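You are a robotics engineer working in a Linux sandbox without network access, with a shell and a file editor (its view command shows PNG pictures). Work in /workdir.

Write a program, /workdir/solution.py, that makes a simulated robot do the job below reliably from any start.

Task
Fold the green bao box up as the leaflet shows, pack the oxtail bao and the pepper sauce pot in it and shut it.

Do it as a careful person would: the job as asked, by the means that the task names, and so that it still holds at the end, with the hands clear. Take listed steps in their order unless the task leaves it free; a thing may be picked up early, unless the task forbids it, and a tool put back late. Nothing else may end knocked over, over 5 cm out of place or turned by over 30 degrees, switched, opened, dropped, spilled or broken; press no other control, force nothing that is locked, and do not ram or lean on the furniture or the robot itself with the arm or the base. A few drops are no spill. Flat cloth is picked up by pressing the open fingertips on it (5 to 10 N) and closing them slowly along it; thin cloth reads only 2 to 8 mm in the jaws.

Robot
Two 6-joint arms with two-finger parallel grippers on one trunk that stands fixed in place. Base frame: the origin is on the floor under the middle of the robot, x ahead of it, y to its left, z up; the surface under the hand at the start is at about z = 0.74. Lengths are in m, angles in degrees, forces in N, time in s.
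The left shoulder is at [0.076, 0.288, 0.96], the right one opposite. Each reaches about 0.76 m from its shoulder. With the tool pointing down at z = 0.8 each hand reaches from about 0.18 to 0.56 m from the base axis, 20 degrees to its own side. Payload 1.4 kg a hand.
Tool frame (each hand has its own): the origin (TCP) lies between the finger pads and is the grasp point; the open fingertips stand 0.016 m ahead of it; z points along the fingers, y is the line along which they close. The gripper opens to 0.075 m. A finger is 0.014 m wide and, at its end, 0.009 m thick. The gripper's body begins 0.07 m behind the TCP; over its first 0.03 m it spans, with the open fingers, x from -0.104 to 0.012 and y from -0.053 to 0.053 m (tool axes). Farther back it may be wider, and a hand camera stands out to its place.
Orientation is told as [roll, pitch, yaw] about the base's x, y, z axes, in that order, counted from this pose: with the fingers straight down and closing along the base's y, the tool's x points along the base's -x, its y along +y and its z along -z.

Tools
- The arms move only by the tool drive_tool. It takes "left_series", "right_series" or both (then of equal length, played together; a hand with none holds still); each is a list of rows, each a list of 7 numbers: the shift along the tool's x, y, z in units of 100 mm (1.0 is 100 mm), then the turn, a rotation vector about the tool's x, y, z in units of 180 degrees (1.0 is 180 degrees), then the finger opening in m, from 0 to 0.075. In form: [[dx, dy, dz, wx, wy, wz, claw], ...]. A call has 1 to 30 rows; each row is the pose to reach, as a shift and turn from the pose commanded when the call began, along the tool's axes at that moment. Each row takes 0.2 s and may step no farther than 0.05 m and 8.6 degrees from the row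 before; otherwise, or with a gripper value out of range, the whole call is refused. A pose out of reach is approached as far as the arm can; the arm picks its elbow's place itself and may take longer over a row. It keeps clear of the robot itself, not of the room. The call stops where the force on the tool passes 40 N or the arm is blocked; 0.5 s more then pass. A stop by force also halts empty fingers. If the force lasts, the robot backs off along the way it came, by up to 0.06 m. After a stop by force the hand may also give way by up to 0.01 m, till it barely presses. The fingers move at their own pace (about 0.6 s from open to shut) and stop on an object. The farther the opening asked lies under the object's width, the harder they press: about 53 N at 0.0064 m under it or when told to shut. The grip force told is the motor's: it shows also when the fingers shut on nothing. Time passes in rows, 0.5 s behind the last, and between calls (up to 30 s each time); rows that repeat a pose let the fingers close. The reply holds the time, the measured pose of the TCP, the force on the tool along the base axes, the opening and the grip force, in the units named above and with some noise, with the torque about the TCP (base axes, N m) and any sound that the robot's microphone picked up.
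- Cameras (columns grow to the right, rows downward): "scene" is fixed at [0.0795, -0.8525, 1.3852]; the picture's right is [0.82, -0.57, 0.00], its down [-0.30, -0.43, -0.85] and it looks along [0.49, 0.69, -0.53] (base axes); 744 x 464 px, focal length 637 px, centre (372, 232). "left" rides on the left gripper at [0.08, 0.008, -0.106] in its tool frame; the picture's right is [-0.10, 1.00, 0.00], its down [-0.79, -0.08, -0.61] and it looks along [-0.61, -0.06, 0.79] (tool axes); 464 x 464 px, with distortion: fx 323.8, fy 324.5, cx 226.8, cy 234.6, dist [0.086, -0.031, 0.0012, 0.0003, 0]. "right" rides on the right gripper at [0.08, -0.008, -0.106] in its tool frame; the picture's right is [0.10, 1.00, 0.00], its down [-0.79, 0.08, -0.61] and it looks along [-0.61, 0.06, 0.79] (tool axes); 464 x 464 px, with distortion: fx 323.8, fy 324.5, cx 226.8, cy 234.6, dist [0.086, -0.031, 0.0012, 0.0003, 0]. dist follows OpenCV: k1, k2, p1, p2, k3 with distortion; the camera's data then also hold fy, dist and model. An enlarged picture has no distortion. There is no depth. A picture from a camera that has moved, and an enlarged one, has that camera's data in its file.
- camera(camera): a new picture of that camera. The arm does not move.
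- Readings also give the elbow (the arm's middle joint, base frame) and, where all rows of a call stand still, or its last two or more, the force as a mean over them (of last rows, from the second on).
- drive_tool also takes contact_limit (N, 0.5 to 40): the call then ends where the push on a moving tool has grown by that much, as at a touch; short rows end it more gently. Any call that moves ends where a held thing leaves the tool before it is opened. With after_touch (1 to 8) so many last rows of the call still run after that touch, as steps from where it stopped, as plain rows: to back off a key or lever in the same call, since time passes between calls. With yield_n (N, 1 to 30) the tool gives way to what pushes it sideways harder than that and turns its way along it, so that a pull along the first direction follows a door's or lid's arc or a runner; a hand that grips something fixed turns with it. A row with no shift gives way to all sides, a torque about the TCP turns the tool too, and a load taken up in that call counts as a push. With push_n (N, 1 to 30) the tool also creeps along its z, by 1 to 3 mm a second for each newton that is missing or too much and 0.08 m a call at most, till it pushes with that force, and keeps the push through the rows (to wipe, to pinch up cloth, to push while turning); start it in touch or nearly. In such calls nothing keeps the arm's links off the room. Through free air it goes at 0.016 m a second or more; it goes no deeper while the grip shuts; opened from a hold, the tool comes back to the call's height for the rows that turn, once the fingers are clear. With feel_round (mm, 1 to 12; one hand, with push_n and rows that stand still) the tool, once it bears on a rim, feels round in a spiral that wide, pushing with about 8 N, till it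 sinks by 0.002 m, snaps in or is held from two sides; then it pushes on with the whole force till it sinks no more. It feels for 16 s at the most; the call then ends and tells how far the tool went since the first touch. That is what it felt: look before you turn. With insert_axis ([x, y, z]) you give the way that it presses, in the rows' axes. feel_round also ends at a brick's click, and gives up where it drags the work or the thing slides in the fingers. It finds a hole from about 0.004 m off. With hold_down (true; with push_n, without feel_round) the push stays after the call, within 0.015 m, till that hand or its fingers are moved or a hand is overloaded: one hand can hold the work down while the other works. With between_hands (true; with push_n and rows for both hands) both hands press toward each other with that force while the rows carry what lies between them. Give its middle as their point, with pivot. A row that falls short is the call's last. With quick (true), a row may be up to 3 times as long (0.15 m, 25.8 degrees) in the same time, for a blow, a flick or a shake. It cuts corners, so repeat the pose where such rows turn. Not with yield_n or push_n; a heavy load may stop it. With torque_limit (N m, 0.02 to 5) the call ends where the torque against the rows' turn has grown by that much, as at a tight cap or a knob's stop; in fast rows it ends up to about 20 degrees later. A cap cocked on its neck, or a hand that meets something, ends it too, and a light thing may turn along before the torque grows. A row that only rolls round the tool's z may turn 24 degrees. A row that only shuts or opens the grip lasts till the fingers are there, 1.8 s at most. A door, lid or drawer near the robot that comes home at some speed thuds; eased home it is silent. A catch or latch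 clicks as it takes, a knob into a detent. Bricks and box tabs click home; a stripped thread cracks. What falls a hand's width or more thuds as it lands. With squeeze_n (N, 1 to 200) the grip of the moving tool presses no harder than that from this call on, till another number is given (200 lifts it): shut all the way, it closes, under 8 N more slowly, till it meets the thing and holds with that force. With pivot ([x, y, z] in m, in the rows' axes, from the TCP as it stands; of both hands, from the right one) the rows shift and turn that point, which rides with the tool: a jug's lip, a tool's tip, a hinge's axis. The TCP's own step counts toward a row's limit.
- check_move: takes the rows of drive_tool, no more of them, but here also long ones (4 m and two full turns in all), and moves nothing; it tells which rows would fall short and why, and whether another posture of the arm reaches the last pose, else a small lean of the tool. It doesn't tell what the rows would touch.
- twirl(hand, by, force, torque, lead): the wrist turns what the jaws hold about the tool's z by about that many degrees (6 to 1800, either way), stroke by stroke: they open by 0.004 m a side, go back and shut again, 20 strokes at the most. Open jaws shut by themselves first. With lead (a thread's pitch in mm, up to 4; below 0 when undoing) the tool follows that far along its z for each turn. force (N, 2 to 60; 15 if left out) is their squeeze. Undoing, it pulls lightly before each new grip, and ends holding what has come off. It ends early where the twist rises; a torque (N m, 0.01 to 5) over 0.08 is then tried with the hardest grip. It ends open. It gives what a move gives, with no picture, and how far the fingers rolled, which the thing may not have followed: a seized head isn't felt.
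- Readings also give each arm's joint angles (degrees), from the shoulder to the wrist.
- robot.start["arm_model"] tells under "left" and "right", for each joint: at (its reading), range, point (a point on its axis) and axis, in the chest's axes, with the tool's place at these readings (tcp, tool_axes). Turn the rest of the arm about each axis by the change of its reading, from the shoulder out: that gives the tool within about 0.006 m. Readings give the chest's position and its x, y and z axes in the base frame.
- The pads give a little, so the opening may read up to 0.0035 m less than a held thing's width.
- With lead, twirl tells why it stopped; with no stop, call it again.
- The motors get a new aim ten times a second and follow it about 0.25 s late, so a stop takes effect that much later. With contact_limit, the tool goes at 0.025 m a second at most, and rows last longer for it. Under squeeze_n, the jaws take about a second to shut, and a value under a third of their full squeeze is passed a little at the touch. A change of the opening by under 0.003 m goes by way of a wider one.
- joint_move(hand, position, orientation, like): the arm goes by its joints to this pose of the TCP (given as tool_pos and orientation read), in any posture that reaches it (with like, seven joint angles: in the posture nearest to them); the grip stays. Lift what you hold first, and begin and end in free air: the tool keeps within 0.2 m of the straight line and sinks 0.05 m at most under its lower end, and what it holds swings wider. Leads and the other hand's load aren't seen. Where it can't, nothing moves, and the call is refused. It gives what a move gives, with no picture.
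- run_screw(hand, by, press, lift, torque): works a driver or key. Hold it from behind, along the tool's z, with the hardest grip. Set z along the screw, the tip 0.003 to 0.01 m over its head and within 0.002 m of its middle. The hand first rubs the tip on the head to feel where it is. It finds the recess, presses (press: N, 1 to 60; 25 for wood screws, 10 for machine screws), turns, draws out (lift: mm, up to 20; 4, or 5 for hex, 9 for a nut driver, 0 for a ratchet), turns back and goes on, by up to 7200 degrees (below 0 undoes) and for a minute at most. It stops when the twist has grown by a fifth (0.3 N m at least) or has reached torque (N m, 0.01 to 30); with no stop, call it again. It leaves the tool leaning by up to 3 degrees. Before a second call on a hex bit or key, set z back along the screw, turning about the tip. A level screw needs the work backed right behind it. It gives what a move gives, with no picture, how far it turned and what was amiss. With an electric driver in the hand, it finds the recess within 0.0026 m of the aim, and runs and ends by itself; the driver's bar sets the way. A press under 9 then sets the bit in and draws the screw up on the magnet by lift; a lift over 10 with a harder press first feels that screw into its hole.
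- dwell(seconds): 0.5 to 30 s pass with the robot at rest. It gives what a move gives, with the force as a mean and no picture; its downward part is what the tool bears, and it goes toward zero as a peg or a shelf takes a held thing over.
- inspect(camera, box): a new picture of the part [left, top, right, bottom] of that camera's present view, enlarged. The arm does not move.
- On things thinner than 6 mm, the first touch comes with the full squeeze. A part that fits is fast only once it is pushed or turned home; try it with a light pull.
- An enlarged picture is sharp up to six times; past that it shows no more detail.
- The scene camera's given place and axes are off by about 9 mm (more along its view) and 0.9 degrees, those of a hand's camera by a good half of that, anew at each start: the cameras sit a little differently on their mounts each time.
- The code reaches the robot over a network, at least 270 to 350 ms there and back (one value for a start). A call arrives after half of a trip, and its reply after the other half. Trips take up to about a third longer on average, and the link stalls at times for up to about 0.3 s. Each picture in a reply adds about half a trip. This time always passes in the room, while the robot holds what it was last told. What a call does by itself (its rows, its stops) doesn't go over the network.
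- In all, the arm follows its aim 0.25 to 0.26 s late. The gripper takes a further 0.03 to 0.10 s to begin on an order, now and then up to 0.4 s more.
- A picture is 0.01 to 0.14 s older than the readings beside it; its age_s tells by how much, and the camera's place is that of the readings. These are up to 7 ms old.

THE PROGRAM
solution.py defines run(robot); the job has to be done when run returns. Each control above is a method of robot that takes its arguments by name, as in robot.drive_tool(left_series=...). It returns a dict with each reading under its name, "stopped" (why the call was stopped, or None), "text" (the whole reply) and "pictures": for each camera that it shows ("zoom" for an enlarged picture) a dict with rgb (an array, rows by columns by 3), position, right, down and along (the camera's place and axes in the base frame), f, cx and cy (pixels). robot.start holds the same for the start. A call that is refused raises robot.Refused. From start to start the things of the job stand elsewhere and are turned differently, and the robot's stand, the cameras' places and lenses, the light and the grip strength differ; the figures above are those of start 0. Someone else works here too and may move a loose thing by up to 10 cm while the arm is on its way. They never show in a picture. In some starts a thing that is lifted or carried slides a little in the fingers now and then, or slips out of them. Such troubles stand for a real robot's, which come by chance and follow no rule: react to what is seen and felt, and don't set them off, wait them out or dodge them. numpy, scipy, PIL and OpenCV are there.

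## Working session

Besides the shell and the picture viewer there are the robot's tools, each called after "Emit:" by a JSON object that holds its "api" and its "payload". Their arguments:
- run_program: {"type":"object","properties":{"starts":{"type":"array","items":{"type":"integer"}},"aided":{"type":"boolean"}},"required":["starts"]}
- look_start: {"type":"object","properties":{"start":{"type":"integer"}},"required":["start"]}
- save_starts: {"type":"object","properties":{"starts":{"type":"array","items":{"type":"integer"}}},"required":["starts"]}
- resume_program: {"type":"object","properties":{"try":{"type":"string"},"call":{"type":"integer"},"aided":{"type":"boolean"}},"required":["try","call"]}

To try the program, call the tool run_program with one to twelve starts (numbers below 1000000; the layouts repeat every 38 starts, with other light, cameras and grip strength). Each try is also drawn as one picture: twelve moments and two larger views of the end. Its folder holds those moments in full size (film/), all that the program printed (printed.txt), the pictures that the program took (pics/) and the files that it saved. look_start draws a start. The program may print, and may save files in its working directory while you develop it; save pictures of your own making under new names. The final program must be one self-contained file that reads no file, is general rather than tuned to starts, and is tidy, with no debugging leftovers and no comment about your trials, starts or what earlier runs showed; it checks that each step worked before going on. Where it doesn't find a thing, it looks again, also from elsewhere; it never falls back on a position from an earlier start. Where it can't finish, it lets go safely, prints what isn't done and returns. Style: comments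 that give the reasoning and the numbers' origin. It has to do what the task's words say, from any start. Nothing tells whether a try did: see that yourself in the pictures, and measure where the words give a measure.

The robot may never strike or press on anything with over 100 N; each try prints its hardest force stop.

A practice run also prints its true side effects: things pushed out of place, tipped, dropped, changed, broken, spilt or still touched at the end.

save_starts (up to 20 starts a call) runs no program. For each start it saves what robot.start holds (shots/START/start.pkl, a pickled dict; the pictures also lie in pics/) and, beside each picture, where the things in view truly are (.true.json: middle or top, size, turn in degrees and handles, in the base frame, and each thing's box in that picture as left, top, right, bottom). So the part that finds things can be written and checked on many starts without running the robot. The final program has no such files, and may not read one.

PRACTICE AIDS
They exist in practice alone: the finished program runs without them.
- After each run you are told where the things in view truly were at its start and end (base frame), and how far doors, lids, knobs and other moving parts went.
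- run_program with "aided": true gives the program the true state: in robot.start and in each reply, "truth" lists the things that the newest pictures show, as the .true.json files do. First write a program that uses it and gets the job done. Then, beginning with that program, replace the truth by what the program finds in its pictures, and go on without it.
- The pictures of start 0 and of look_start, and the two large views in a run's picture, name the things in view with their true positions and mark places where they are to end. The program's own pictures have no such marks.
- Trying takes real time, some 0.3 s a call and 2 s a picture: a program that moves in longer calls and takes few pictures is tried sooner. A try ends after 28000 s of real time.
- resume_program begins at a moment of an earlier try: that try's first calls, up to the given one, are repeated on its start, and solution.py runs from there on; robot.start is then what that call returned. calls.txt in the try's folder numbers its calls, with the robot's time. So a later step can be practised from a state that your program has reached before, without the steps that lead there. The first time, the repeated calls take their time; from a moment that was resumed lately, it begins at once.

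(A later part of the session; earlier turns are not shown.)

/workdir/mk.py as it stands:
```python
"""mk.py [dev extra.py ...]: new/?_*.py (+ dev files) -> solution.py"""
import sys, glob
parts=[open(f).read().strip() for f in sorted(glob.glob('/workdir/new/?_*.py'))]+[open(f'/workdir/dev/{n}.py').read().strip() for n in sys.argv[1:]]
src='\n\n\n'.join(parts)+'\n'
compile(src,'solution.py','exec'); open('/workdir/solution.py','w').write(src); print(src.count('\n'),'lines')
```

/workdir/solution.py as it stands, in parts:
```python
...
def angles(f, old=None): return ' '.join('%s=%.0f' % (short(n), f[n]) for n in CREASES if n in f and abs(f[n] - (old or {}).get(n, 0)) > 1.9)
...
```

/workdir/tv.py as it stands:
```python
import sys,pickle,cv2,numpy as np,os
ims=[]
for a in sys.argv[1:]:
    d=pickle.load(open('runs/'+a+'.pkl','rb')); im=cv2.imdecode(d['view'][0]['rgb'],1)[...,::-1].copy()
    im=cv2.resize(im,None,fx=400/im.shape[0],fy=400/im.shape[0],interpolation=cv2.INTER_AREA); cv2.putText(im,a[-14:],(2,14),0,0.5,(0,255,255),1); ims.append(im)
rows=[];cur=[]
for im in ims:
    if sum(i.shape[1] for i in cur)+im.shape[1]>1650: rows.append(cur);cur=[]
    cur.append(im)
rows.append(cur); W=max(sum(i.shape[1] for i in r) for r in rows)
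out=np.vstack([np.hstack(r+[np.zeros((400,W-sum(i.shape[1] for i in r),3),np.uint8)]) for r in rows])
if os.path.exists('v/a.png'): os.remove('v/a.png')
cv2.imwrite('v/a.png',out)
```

```bash
cd /workdir; cat new/h_place.py new/i_walls.py
```

```text
# ---------------------------------------------------------------- doing, checking and repeating

# The back wall is folded with the lid turned to the left, clear of the leaflet and in the left wrist's
# range. All else is done square to the robot, as near as the trunk lets a leaning hand come.
BACK_PLACE, MAIN_PLACE = lying(0.378, 0.015, 15), lying(0.405, 0, 0)


def attempt(rig, step, *arguments):
    """Run a step, bring both hands home however it ends, and look at the result."""
    try:
        step(rig, *arguments)
        home(rig)
    except Stopped:
        retreat(rig)
    see(rig)


def in_place(rig, slack=1.0):
    dx, dy = rig.box[:2, 3] - rig.place[:2, 3]
    return max(abs(dx) / 0.008, abs(dy) / 0.015, abs(heading(rig.box) - heading(rig.place)) / 3) < slack


def bring_to_place(rig, slack=1.0):
    for _ in range(8):
        if in_place(rig, slack) or rig.folds["lid"] > 15:       # a lid that is partly down bars the front wall
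            return
        flaps_flat = max(rig.folds[side + " outer"] + rig.folds[side + " inner"] for side in SIDES) < 25
        attempt(rig, drag if flaps_flat else slide)
        slack = min(slack, 1.3)
    if not in_place(rig, 2):
        raise Failure("the box could not be moved to where the hands reach it")


def repeat(rig, what, done, step, *arguments, tries=4):
    """Attempt a step until a look shows it done; the box is put back first if it has strayed."""
    for _ in range(tries):
        if not done():
            bring_to_place(rig, 2)
            attempt(rig, step, *arguments)
    if not done():
        raise Failure(what)


# ---------------------------------------------------------------- moving the box

def next_stroke(rig):
    """Where one drag is to bring the blank. The leaflet stands at the far right, so a lid that points
    to the right is swung round farther to the left."""
    turn, goal = heading(rig.box), rig.place
    if turn < -8 and rig.folds["back"] < 20:
        goal = lying(0.36, 0.12, min(turn + (30 if rig.box[1, 3] > 0.07 else 10), 10))
    return lying(*goal[:2, 3], turn + np.clip(heading(goal) - turn, -30, 30))


def finger_spot(rig, arm, goal):
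    """The point of the flat card, farthest to the hand's side, that stays over the table and in reach."""
    flat = [number for number, name in enumerate(NAMES)
            if rig.folds["back"] + rig.folds["left wing"] < 10 or name.endswith(("inner", "top", "outer"))]
    cells = np.argwhere(~grown(~np.isin(RASTER, flat), 22)[::5, ::5])
    spots = np.c_[cells * 0.005 - 0.32, np.zeros(len(cells))]
    ends = np.array([apply(T, spots) for T in (rig.box, goal)])
    stretch = np.linalg.norm((ends - arm.points[1])[..., :2], axis=2).max(0)
    awkward = np.maximum(0.33 - ends[..., 0].min(0), 0) + np.maximum(stretch - 0.44, 0)
    return spots[np.argmax(arm.sign * ends[..., 1].mean(0) - 10 * awkward - 0.1 * np.abs(spots[:, 0]))]


def drag(rig, force=9):
    """Slide the blank under a fingertip of each hand; one alone could not turn it."""
    goal = blend(rig.box, next_stroke(rig), 1.25)       # the card creeps back under the fingers
    spots = {arm: finger_spot(rig, arm, goal) for arm in rig.arms}

    def aim(arm, point, height=0.0, push=(0, 0, 0)):
        return Aim(hand_at(arm, point + height * UP, (0, -5, 5)), 0.0, push)

    def tips():
        return {arm: np.r_[apply(arm.pose, [0, 0, TIP])[:2], rig.box[2, 3]] for arm in spots}

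    here = {arm: apply(rig.box, spot) for arm, spot in spots.items()}
    rig.settle({arm: [aim(arm, p, 0.1), aim(arm, p, 0.012)] for arm, p in here.items()}, squeeze_n=FULL)
    rig.move({arm: [aim(arm, p), aim(arm, p, 0, -force * UP)] for arm, p in here.items()}, step=0.008, hold=1)
    ends = {arm: apply(goal @ inv(rig.box), p) for arm, p in tips().items()}
    for friction in (0.5, 0.55, 0.65, 0.75):
        here = tips()
        way = {arm: np.linalg.norm(ends[arm] - p) for arm, p in here.items()}
        if max(way.values()) < 0.006:
            break
        push = {arm: force * (friction * (ends[arm] - p) / max(way[arm], 0.006) - UP) for arm, p in here.items()}
        rig.move({arm: [aim(arm, p, 0, push[arm]), aim(arm, ends[arm], 0, push[arm])] for arm, p in here.items()},
                 step=0.01, hold=1)
    rig.box = blend(rig.box, goal, 0.8)
    rig.move({arm: [aim(arm, p, 0, -2 * UP), aim(arm, p, 0.012), aim(arm, p, 0.1)] for arm, p in tips().items()})


def on_front_wall(rig, arm, angle, grip, back=0.0, force=0, y=0.063):
    """The aim that has the front wall's upper part between the fingers, drawn back along them."""
    spot = apply(panel_frames({"front": angle})["front"], [-0.111, arm.sign * y, 0])
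    R = ry(angle - 90) @ hand_axes(arm, 90, -37, 0)
    return Aim(rig.box @ pose(R, spot - back * R[:, 2]), grip, -force * UP, (0, 0, 0))


def grip_front(rig, arm, force, y=0.063):
    angle = rig.folds["front"]
    rig.settle({arm: [on_front_wall(rig, arm, angle, 0.035, back, y=y) for back in (0.09, 0.045)]}, squeeze_n=FULL)
    rig.move({arm: on_front_wall(rig, arm, angle, 0.035, y=y)}, step=0.015)
    rig.move({arm: on_front_wall(rig, arm, angle, 0.0, y=y)}, hold=3)
    check_pinch(arm)
    rig.move({arm: on_front_wall(rig, arm, angle, 0.0, 0, force, y)}, step=0.012)


def release_front(rig, arm, angle, y=0.063):
    rig.move({arm: [on_front_wall(rig, arm, angle, grip, back, y=y)
                    for grip, back in [(0, 0)] + [(0.035, 0)] * 3 + [(0.035, 0.09)]]})


def check_pinch(arm):
    if arm.width < 0.0005:       # card reads about 1.1 mm, empty fingers 0.2 at the most
        raise Stopped("the fingers missed the card")


def slide(rig, square=False):
    """Slide the standing box by its front wall. Between locked sides, that wall then stays as it is turned."""
    arm, angle = rig.right if rig.box[1, 3] < 0.03 else rig.left, rig.folds["front"]
    grip_front(rig, arm, 1, 0.045)
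    rig.box = rig.place
    rig.move({arm: on_front_wall(rig, arm, angle, 0.0, 0, 1, 0.045)}, step=0.008, hold=2)
    if square:
        rig.move({arm: [on_front_wall(rig, arm, a, 0.0, 0, 12, 0.045) for a in (angle, 91)]}, step=0.012, hold=3)
        angle = rig.folds["front"] = 89
    release_front(rig, arm, angle, 0.045)
# ---------------------------------------------------------------- front and back walls
# Points on panels are given where they lie on the flat blank.

def hold(rig, arm, x, y, width, angles, high=0.1, firmly=20):
    """Press on the card with about half of the 40 N that stop a move; gives the way back up."""
    def aim(z, force=0):
        return touch(rig, arm, [x, y, z], -UP, angles, -force * UP, width)

    rig.settle({arm: [aim(high), aim(0.012)]}, squeeze_n=FULL)
    rig.move({arm: [aim(-0.003), aim(0.001, firmly)]}, step=0.01, hold=1)
    return [aim(0.001), aim(0.012), aim(high)]


def hook(rig, arm, hinge, out, length, top, angles, force):
    """Catch a flat flap's edge on a fingertip's corner and carry it up round its crease.

    `hinge` is a point of the crease and `out` the way from there to the edge. The finger lands on the
    table just beyond the edge and pushes toward the crease; the edge stays caught by that push.
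    """
    out = np.array(out, float)

    def aim(angle, radius=length, z=0.0, push=0, down=0):
        along = out * np.cos(np.radians(angle)) + UP * np.sin(np.radians(angle))
        return touch(rig, arm, hinge + along * radius + UP * z, -out - UP, angles,
                     -unit(along + out) * push - UP * down)

    rig.move({arm: aim(0, length + 0.003, 0.09)})
    for beyond in length + np.array([0.003, 0.006, 0.002, 0.009]):
        rig.settle({arm: [aim(0, beyond, 0.04), aim(0, beyond, 0.007)]}, squeeze_n=FULL)
        rig.move({arm: [aim(0, beyond, -0.001), aim(0, beyond, -0.001, 0, 4)]}, step=0.005, hold=1)
        rig.move({arm: aim(0, length, -0.001, force + 2, 4)}, step=0.008, hold=1)
        rig.move({arm: [aim(angle, push=force) for angle in (6, 12)]}, hold=1)
        if abs((apply(inv(rig.box) @ arm.pose, aim(0).at) - hinge) @ out - length) < 0.014:
            break
        rig.move({arm: pose(None, 0.02 * UP) @ arm.pose})       # it rode over the edge
    else:
        raise Stopped("the edge was not caught")
    rig.move({arm: [aim(angle, push=force) for angle in steps(12, top)[1:]]}, hold=1)
    rig.move({arm: [aim(top, length + 0.015), aim(top * 0.6, length + 0.025)]}, hold=1)


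def crack_wing(rig):
    """Bend the lid's left wing up a little, so that it can be pinched."""
    up = hold(rig, rig.right, 0.108, -0.02, 0.0, (90, -33, 0))
    hook(rig, rig.left, np.array([0.18, 0.0825, 0]), (0, 1, 0), 0.0583, 50, (0, -5, -5), 4)
    rig.folds["left wing"] = 24
    rig.move({rig.left: touch(rig, rig.left, [0.15, 0.18, 0.1], -UP, (0, -5, 0)), rig.right: up})


def raise_back(rig):
    """Lift lid and back wall by the wing, then bend the wing flat again: the sides need its room."""
    if rig.folds["back"] < 35 and rig.folds["left wing"] < 15:
        return crack_wing(rig)
    arm, back, wing, lid = rig.left, rig.folds["back"], rig.folds["left wing"], rig.folds["lid"]

    def aim(back, wing, grip=None, out=0.048, twist=None):
        frame = panel_frames({"back": back, "lid": lid, "left wing": wing})["left wing"]
        if twist is None:          # keeps the wrist within its range as the lid comes up
            twist = np.interp(back, (0, 30, 60, 90, 115), (0, 5, 22, 42, 50))
        return Aim(rig.box @ frame @ pose(hand_axes(arm, twist, 0, 90), (0.186, 0.0825 + out, 0)), grip)

    up = hold(rig, rig.right, -0.04, -0.06, 0.0, (90, -38, -20))
    rig.settle({arm: [aim(back, max(45, wing + 10), 0.02, 0.11), aim(back, wing + 4, 0.02, 0.09)]})
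    rig.move({arm: aim(back, wing + 7)}, step=0.012)
    rig.move({arm: aim(back, wing + 7, 0.0)}, hold=5, squeeze_n=35)
    check_pinch(arm)
    for key in ((30, 30), (60, 28), (90, 25), (115, 25)):
        if key[0] > back:
            rig.move({arm: aim(*key)}, step=0.015, hold=1)
    for *key, twist in ((90, 10, 48), (88, -15, 48), (86, -38, 48), (80, -6, 40), (60, 0, 28)):
        rig.move({arm: aim(*key, twist=twist)}, step=0.015, hold=1)
    rig.move({arm: aim(60, 0, 0.03, twist=28)}, hold=2, squeeze_n=FULL)
    rig.move({arm: aim(60, 5, out=0.1, twist=28)})
    rig.folds.update({"back": 50, "left wing": -3})
    rig.move({rig.right: up})


# The back wall's angle -> the finger's distance from the crease, and the hand's angles.
BACK_KEYS = [(45, 0.085, 0, 0, 76), (65, 0.065, 10, 20, 62), (85, 0.058, 20, 15, 60),
             (100, 0.055, 25, 5, 60), (120, 0.052, 28, -5, 55), (145, 0.052, 25, -20, 45)]


def overfold_back(rig):
    """Push the back wall over until its ears meet the flaps; it then stays at about 84 degrees."""
    arm = rig.left

    def aim(angle, y=0.066, force=0.0):
        radius, *angles = keyed(BACK_KEYS, angle)
        return press(rig, arm, {"back": angle}, "back", (0.056 + radius, y), angles, force)

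    first = min(rig.folds["back"], 75) - 10
    rig.move({arm: moved(rig, arm, aim(first, 0.175), 0.03, 0.03, 0)})
    up = hold(rig, rig.right, 0.0, -0.195, OPEN, (90, -40, 0), firmly=25)
    rig.settle({arm: aim(first, 0.175)})
    rig.move({arm: aim(first)})
    rig.move({arm: [aim(a, force=np.interp(a, (100, 152), (1, 7))) for a in steps(first, 152)]}, hold=25)
    rig.move({arm: [aim(angle) for angle in steps(152, 68)]})
    rig.folds["back"] = 84
    rig.move({arm: aim(68, 0.19), rig.right: up})


def raise_front(rig):
    up = hold(rig, rig.left, -0.010, 0.03, 0.045, (90, -42, -4), 0.13)
    hook(rig, rig.right, np.array([-0.056, -0.04, 0]), (-1, 0, 0), 0.0663, 70, (90, -22, 6), 6)
    rig.folds["front"] = 38
    rig.move({rig.right: touch(rig, rig.right, [-0.125, -0.08, 0.09], -UP, (90, -22, 0))})
    rig.move({rig.left: up})


def overfold_front(rig):
    """As the back wall. The holder stands on the side flap, since the wall comes down over the floor."""
    if rig.folds["front"] < 24:
        return raise_front(rig)
    arm = rig.right

    def aim(angle, force=0.0):
        angles = (90, -15, np.interp(angle, (15, 60, 150), (-15, -12, -8)))
        return press(rig, arm, {"front": angle}, "front", (-0.106, -0.04), angles, force)

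    first = min(rig.folds["front"], 70) - 12
    up = hold(rig, rig.left, 0.0, 0.2, OPEN, (90, -38, 0), 0.13)
    rig.settle({arm: [touch(rig, arm, [-0.127, -0.05, z], [1, 0, 0], (90, -20, -5)) for z in (0.1, 0.02)]})
    rig.move({arm: [aim(a, np.interp(a, (100, 150), (1, 6))) for a in steps(first, 150)]}, hold=25)
    rig.move({arm: [aim(angle) for angle in steps(150, 68)]})
    rig.folds["front"] = 85
    rig.move({arm: touch(rig, arm, [-0.1, -0.06, 0.12], -UP, (90, -15, 0)), rig.left: up})


# ---------------------------------------------------------------- ears

def on_ear(rig, arm, wall, lean, angle, height, radius, angles, force, **more):
    name = f"{arm.side} {wall} ear"
    point = ((0.056 + height) * (1 if wall == "back" else -1), arm.sign * (0.0886 + radius))
    return press(rig, arm, {wall: lean, name: angle}, name, point, angles, force, **more)


def fold_back_ear(rig, arm):
    """No one posture follows the ear all the way: a level hand starts it, a leaning one finishes it."""
    name, back = arm.side + " back ear", rig.folds["back"]

    def start(angle, force=0.0):       # the wall gives way before the ear does, till it is past upright
        lean = np.interp(angle, (0, 30), (back, 95))
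        radius, *angles = keyed([(0, 0.041, 0, 0, 64), (45, 0.038, 5, -2, 67), (90, 0.033, 10, -4, 70)], angle)
        return on_ear(rig, arm, "back", lean, angle, np.interp(back, (60, 84), (0.034, 0.026)), radius, angles, force)

    def finish(angle, force=0.0):
        angles = keyed([(45, 90, -38, -18, 14), (110, 90, -36, -14, 10), (160, 90, -28, -20, 10)], angle)
        lean = np.interp(angle, (105, 160), (back, min(back, 62)))      # nothing holds the wall; it yields
        height = np.interp(angle, (60, 130), (0.034, 0.028))
        return on_ear(rig, arm, "back", lean, angle, height, 0.036, angles, force)

    if rig.folds[name] < 42:
        rig.settle({arm: [moved(rig, arm, start(-16), 0, 0.07, 0.03), moved(rig, arm, start(-16), 0, 0.035, 0)]})
        rig.move({arm: start(-16)})
        rig.move({arm: [start(angle, 1.2) for angle in steps(-16, 88, 12)]}, hold=1)
        rig.folds[name] = 50
        rig.move({arm: [start(70), moved(rig, arm, start(45), 0, 0.02, 0),
                        moved(rig, arm, start(45), -0.01, 0.07, 0.03)]})
    rig.settle({arm: [moved(rig, arm, finish(25), -0.02, 0.06, 0.03), moved(rig, arm, finish(25), 0, 0.02, 0)]})
    for first, last in ((25, 110), (110, 160)):
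        rig.move({arm: [finish(angle, 0.5) for angle in steps(first, last, 12)]}, hold=2)
    rig.move({arm: [finish(angle) for angle in steps(160, 70, 15)] + [moved(rig, arm, finish(70), -0.01, 0.05, 0.02)]})
    rig.folds.update({name: 88, "back": min(back, 62)})


def fold_front_ear(rig, arm):
    """The far finger sweeps the ear in; closing the hand takes it on toward the wall."""
    def aim(angle, force=0.0):
        width = np.interp(angle, (30, 75, 110, 145, 163), (0.0, 0.055, 0.050, 0.027, 0.012))
        return on_ear(rig, arm, "front", rig.folds["front"], angle, 0.032, np.interp(angle, (40, 90), (0.040, 0.033)),
                      (90, -48, 0), force, width=width, finger=arm.sign)

    rig.settle({arm: [moved(rig, arm, aim(-18), 0.02, 0.06, 0.05), moved(rig, arm, aim(-18), 0, 0.04, 0)]})
    rig.move({arm: aim(-18)})
    for first, last in ((-18, 110), (110, 163)):
        rig.move({arm: [aim(angle, 0.5) for angle in steps(first, last, 12)]}, hold=2)
    rig.move({arm: [aim(angle) for angle in steps(163, 80, 15)] + [moved(rig, arm, aim(80), 0, 0.05, 0.04)]})
    rig.folds[arm.side + " front ear"] = 89


EAR_IN = 82        # an ear that stands out farther jams the side wall


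def fold_ears(rig, arm):
    """Both ears of one side, the back one first, while the other hand holds the box by its front wall."""
    holder = rig.other(arm)
    grip_front(rig, holder, 18)
    see(rig)
    for wall, fold in (("back", fold_back_ear), ("front", fold_front_ear)):
        for _ in range(2):
            if rig.folds[f"{arm.side} {wall} ear"] < EAR_IN:
                fold(rig, arm)
                home(rig, arm)
                see(rig)
    rig.move({holder: on_front_wall(rig, holder, 93, 0.0, 0, 8)}, hold=2)      # leaves the wall upright
    rig.folds["front"] = 85
    release_front(rig, holder, 90)
```

```bash
cd /workdir
python3 mk.py spy; python3 -c "import ast;ast.parse(open('solution.py').read())"; python3 -m pyflakes solution.py 2>&1 | head; cat sum.sh
```

```text
2060 lines
python3.13: No module named pyflakes
#!/bin/bash
# sum.sh [run number] [grep -v pattern]: the summaries of a batch
cd /workdir; N=${1:-$(ls runs | tail -1 | cut -d_ -f1)}
for R in runs/${N}_*; do echo "#### $R"; grep -v "${2:-^$}" $R/sum.txt | cut -c1-${W:-170}; done
```

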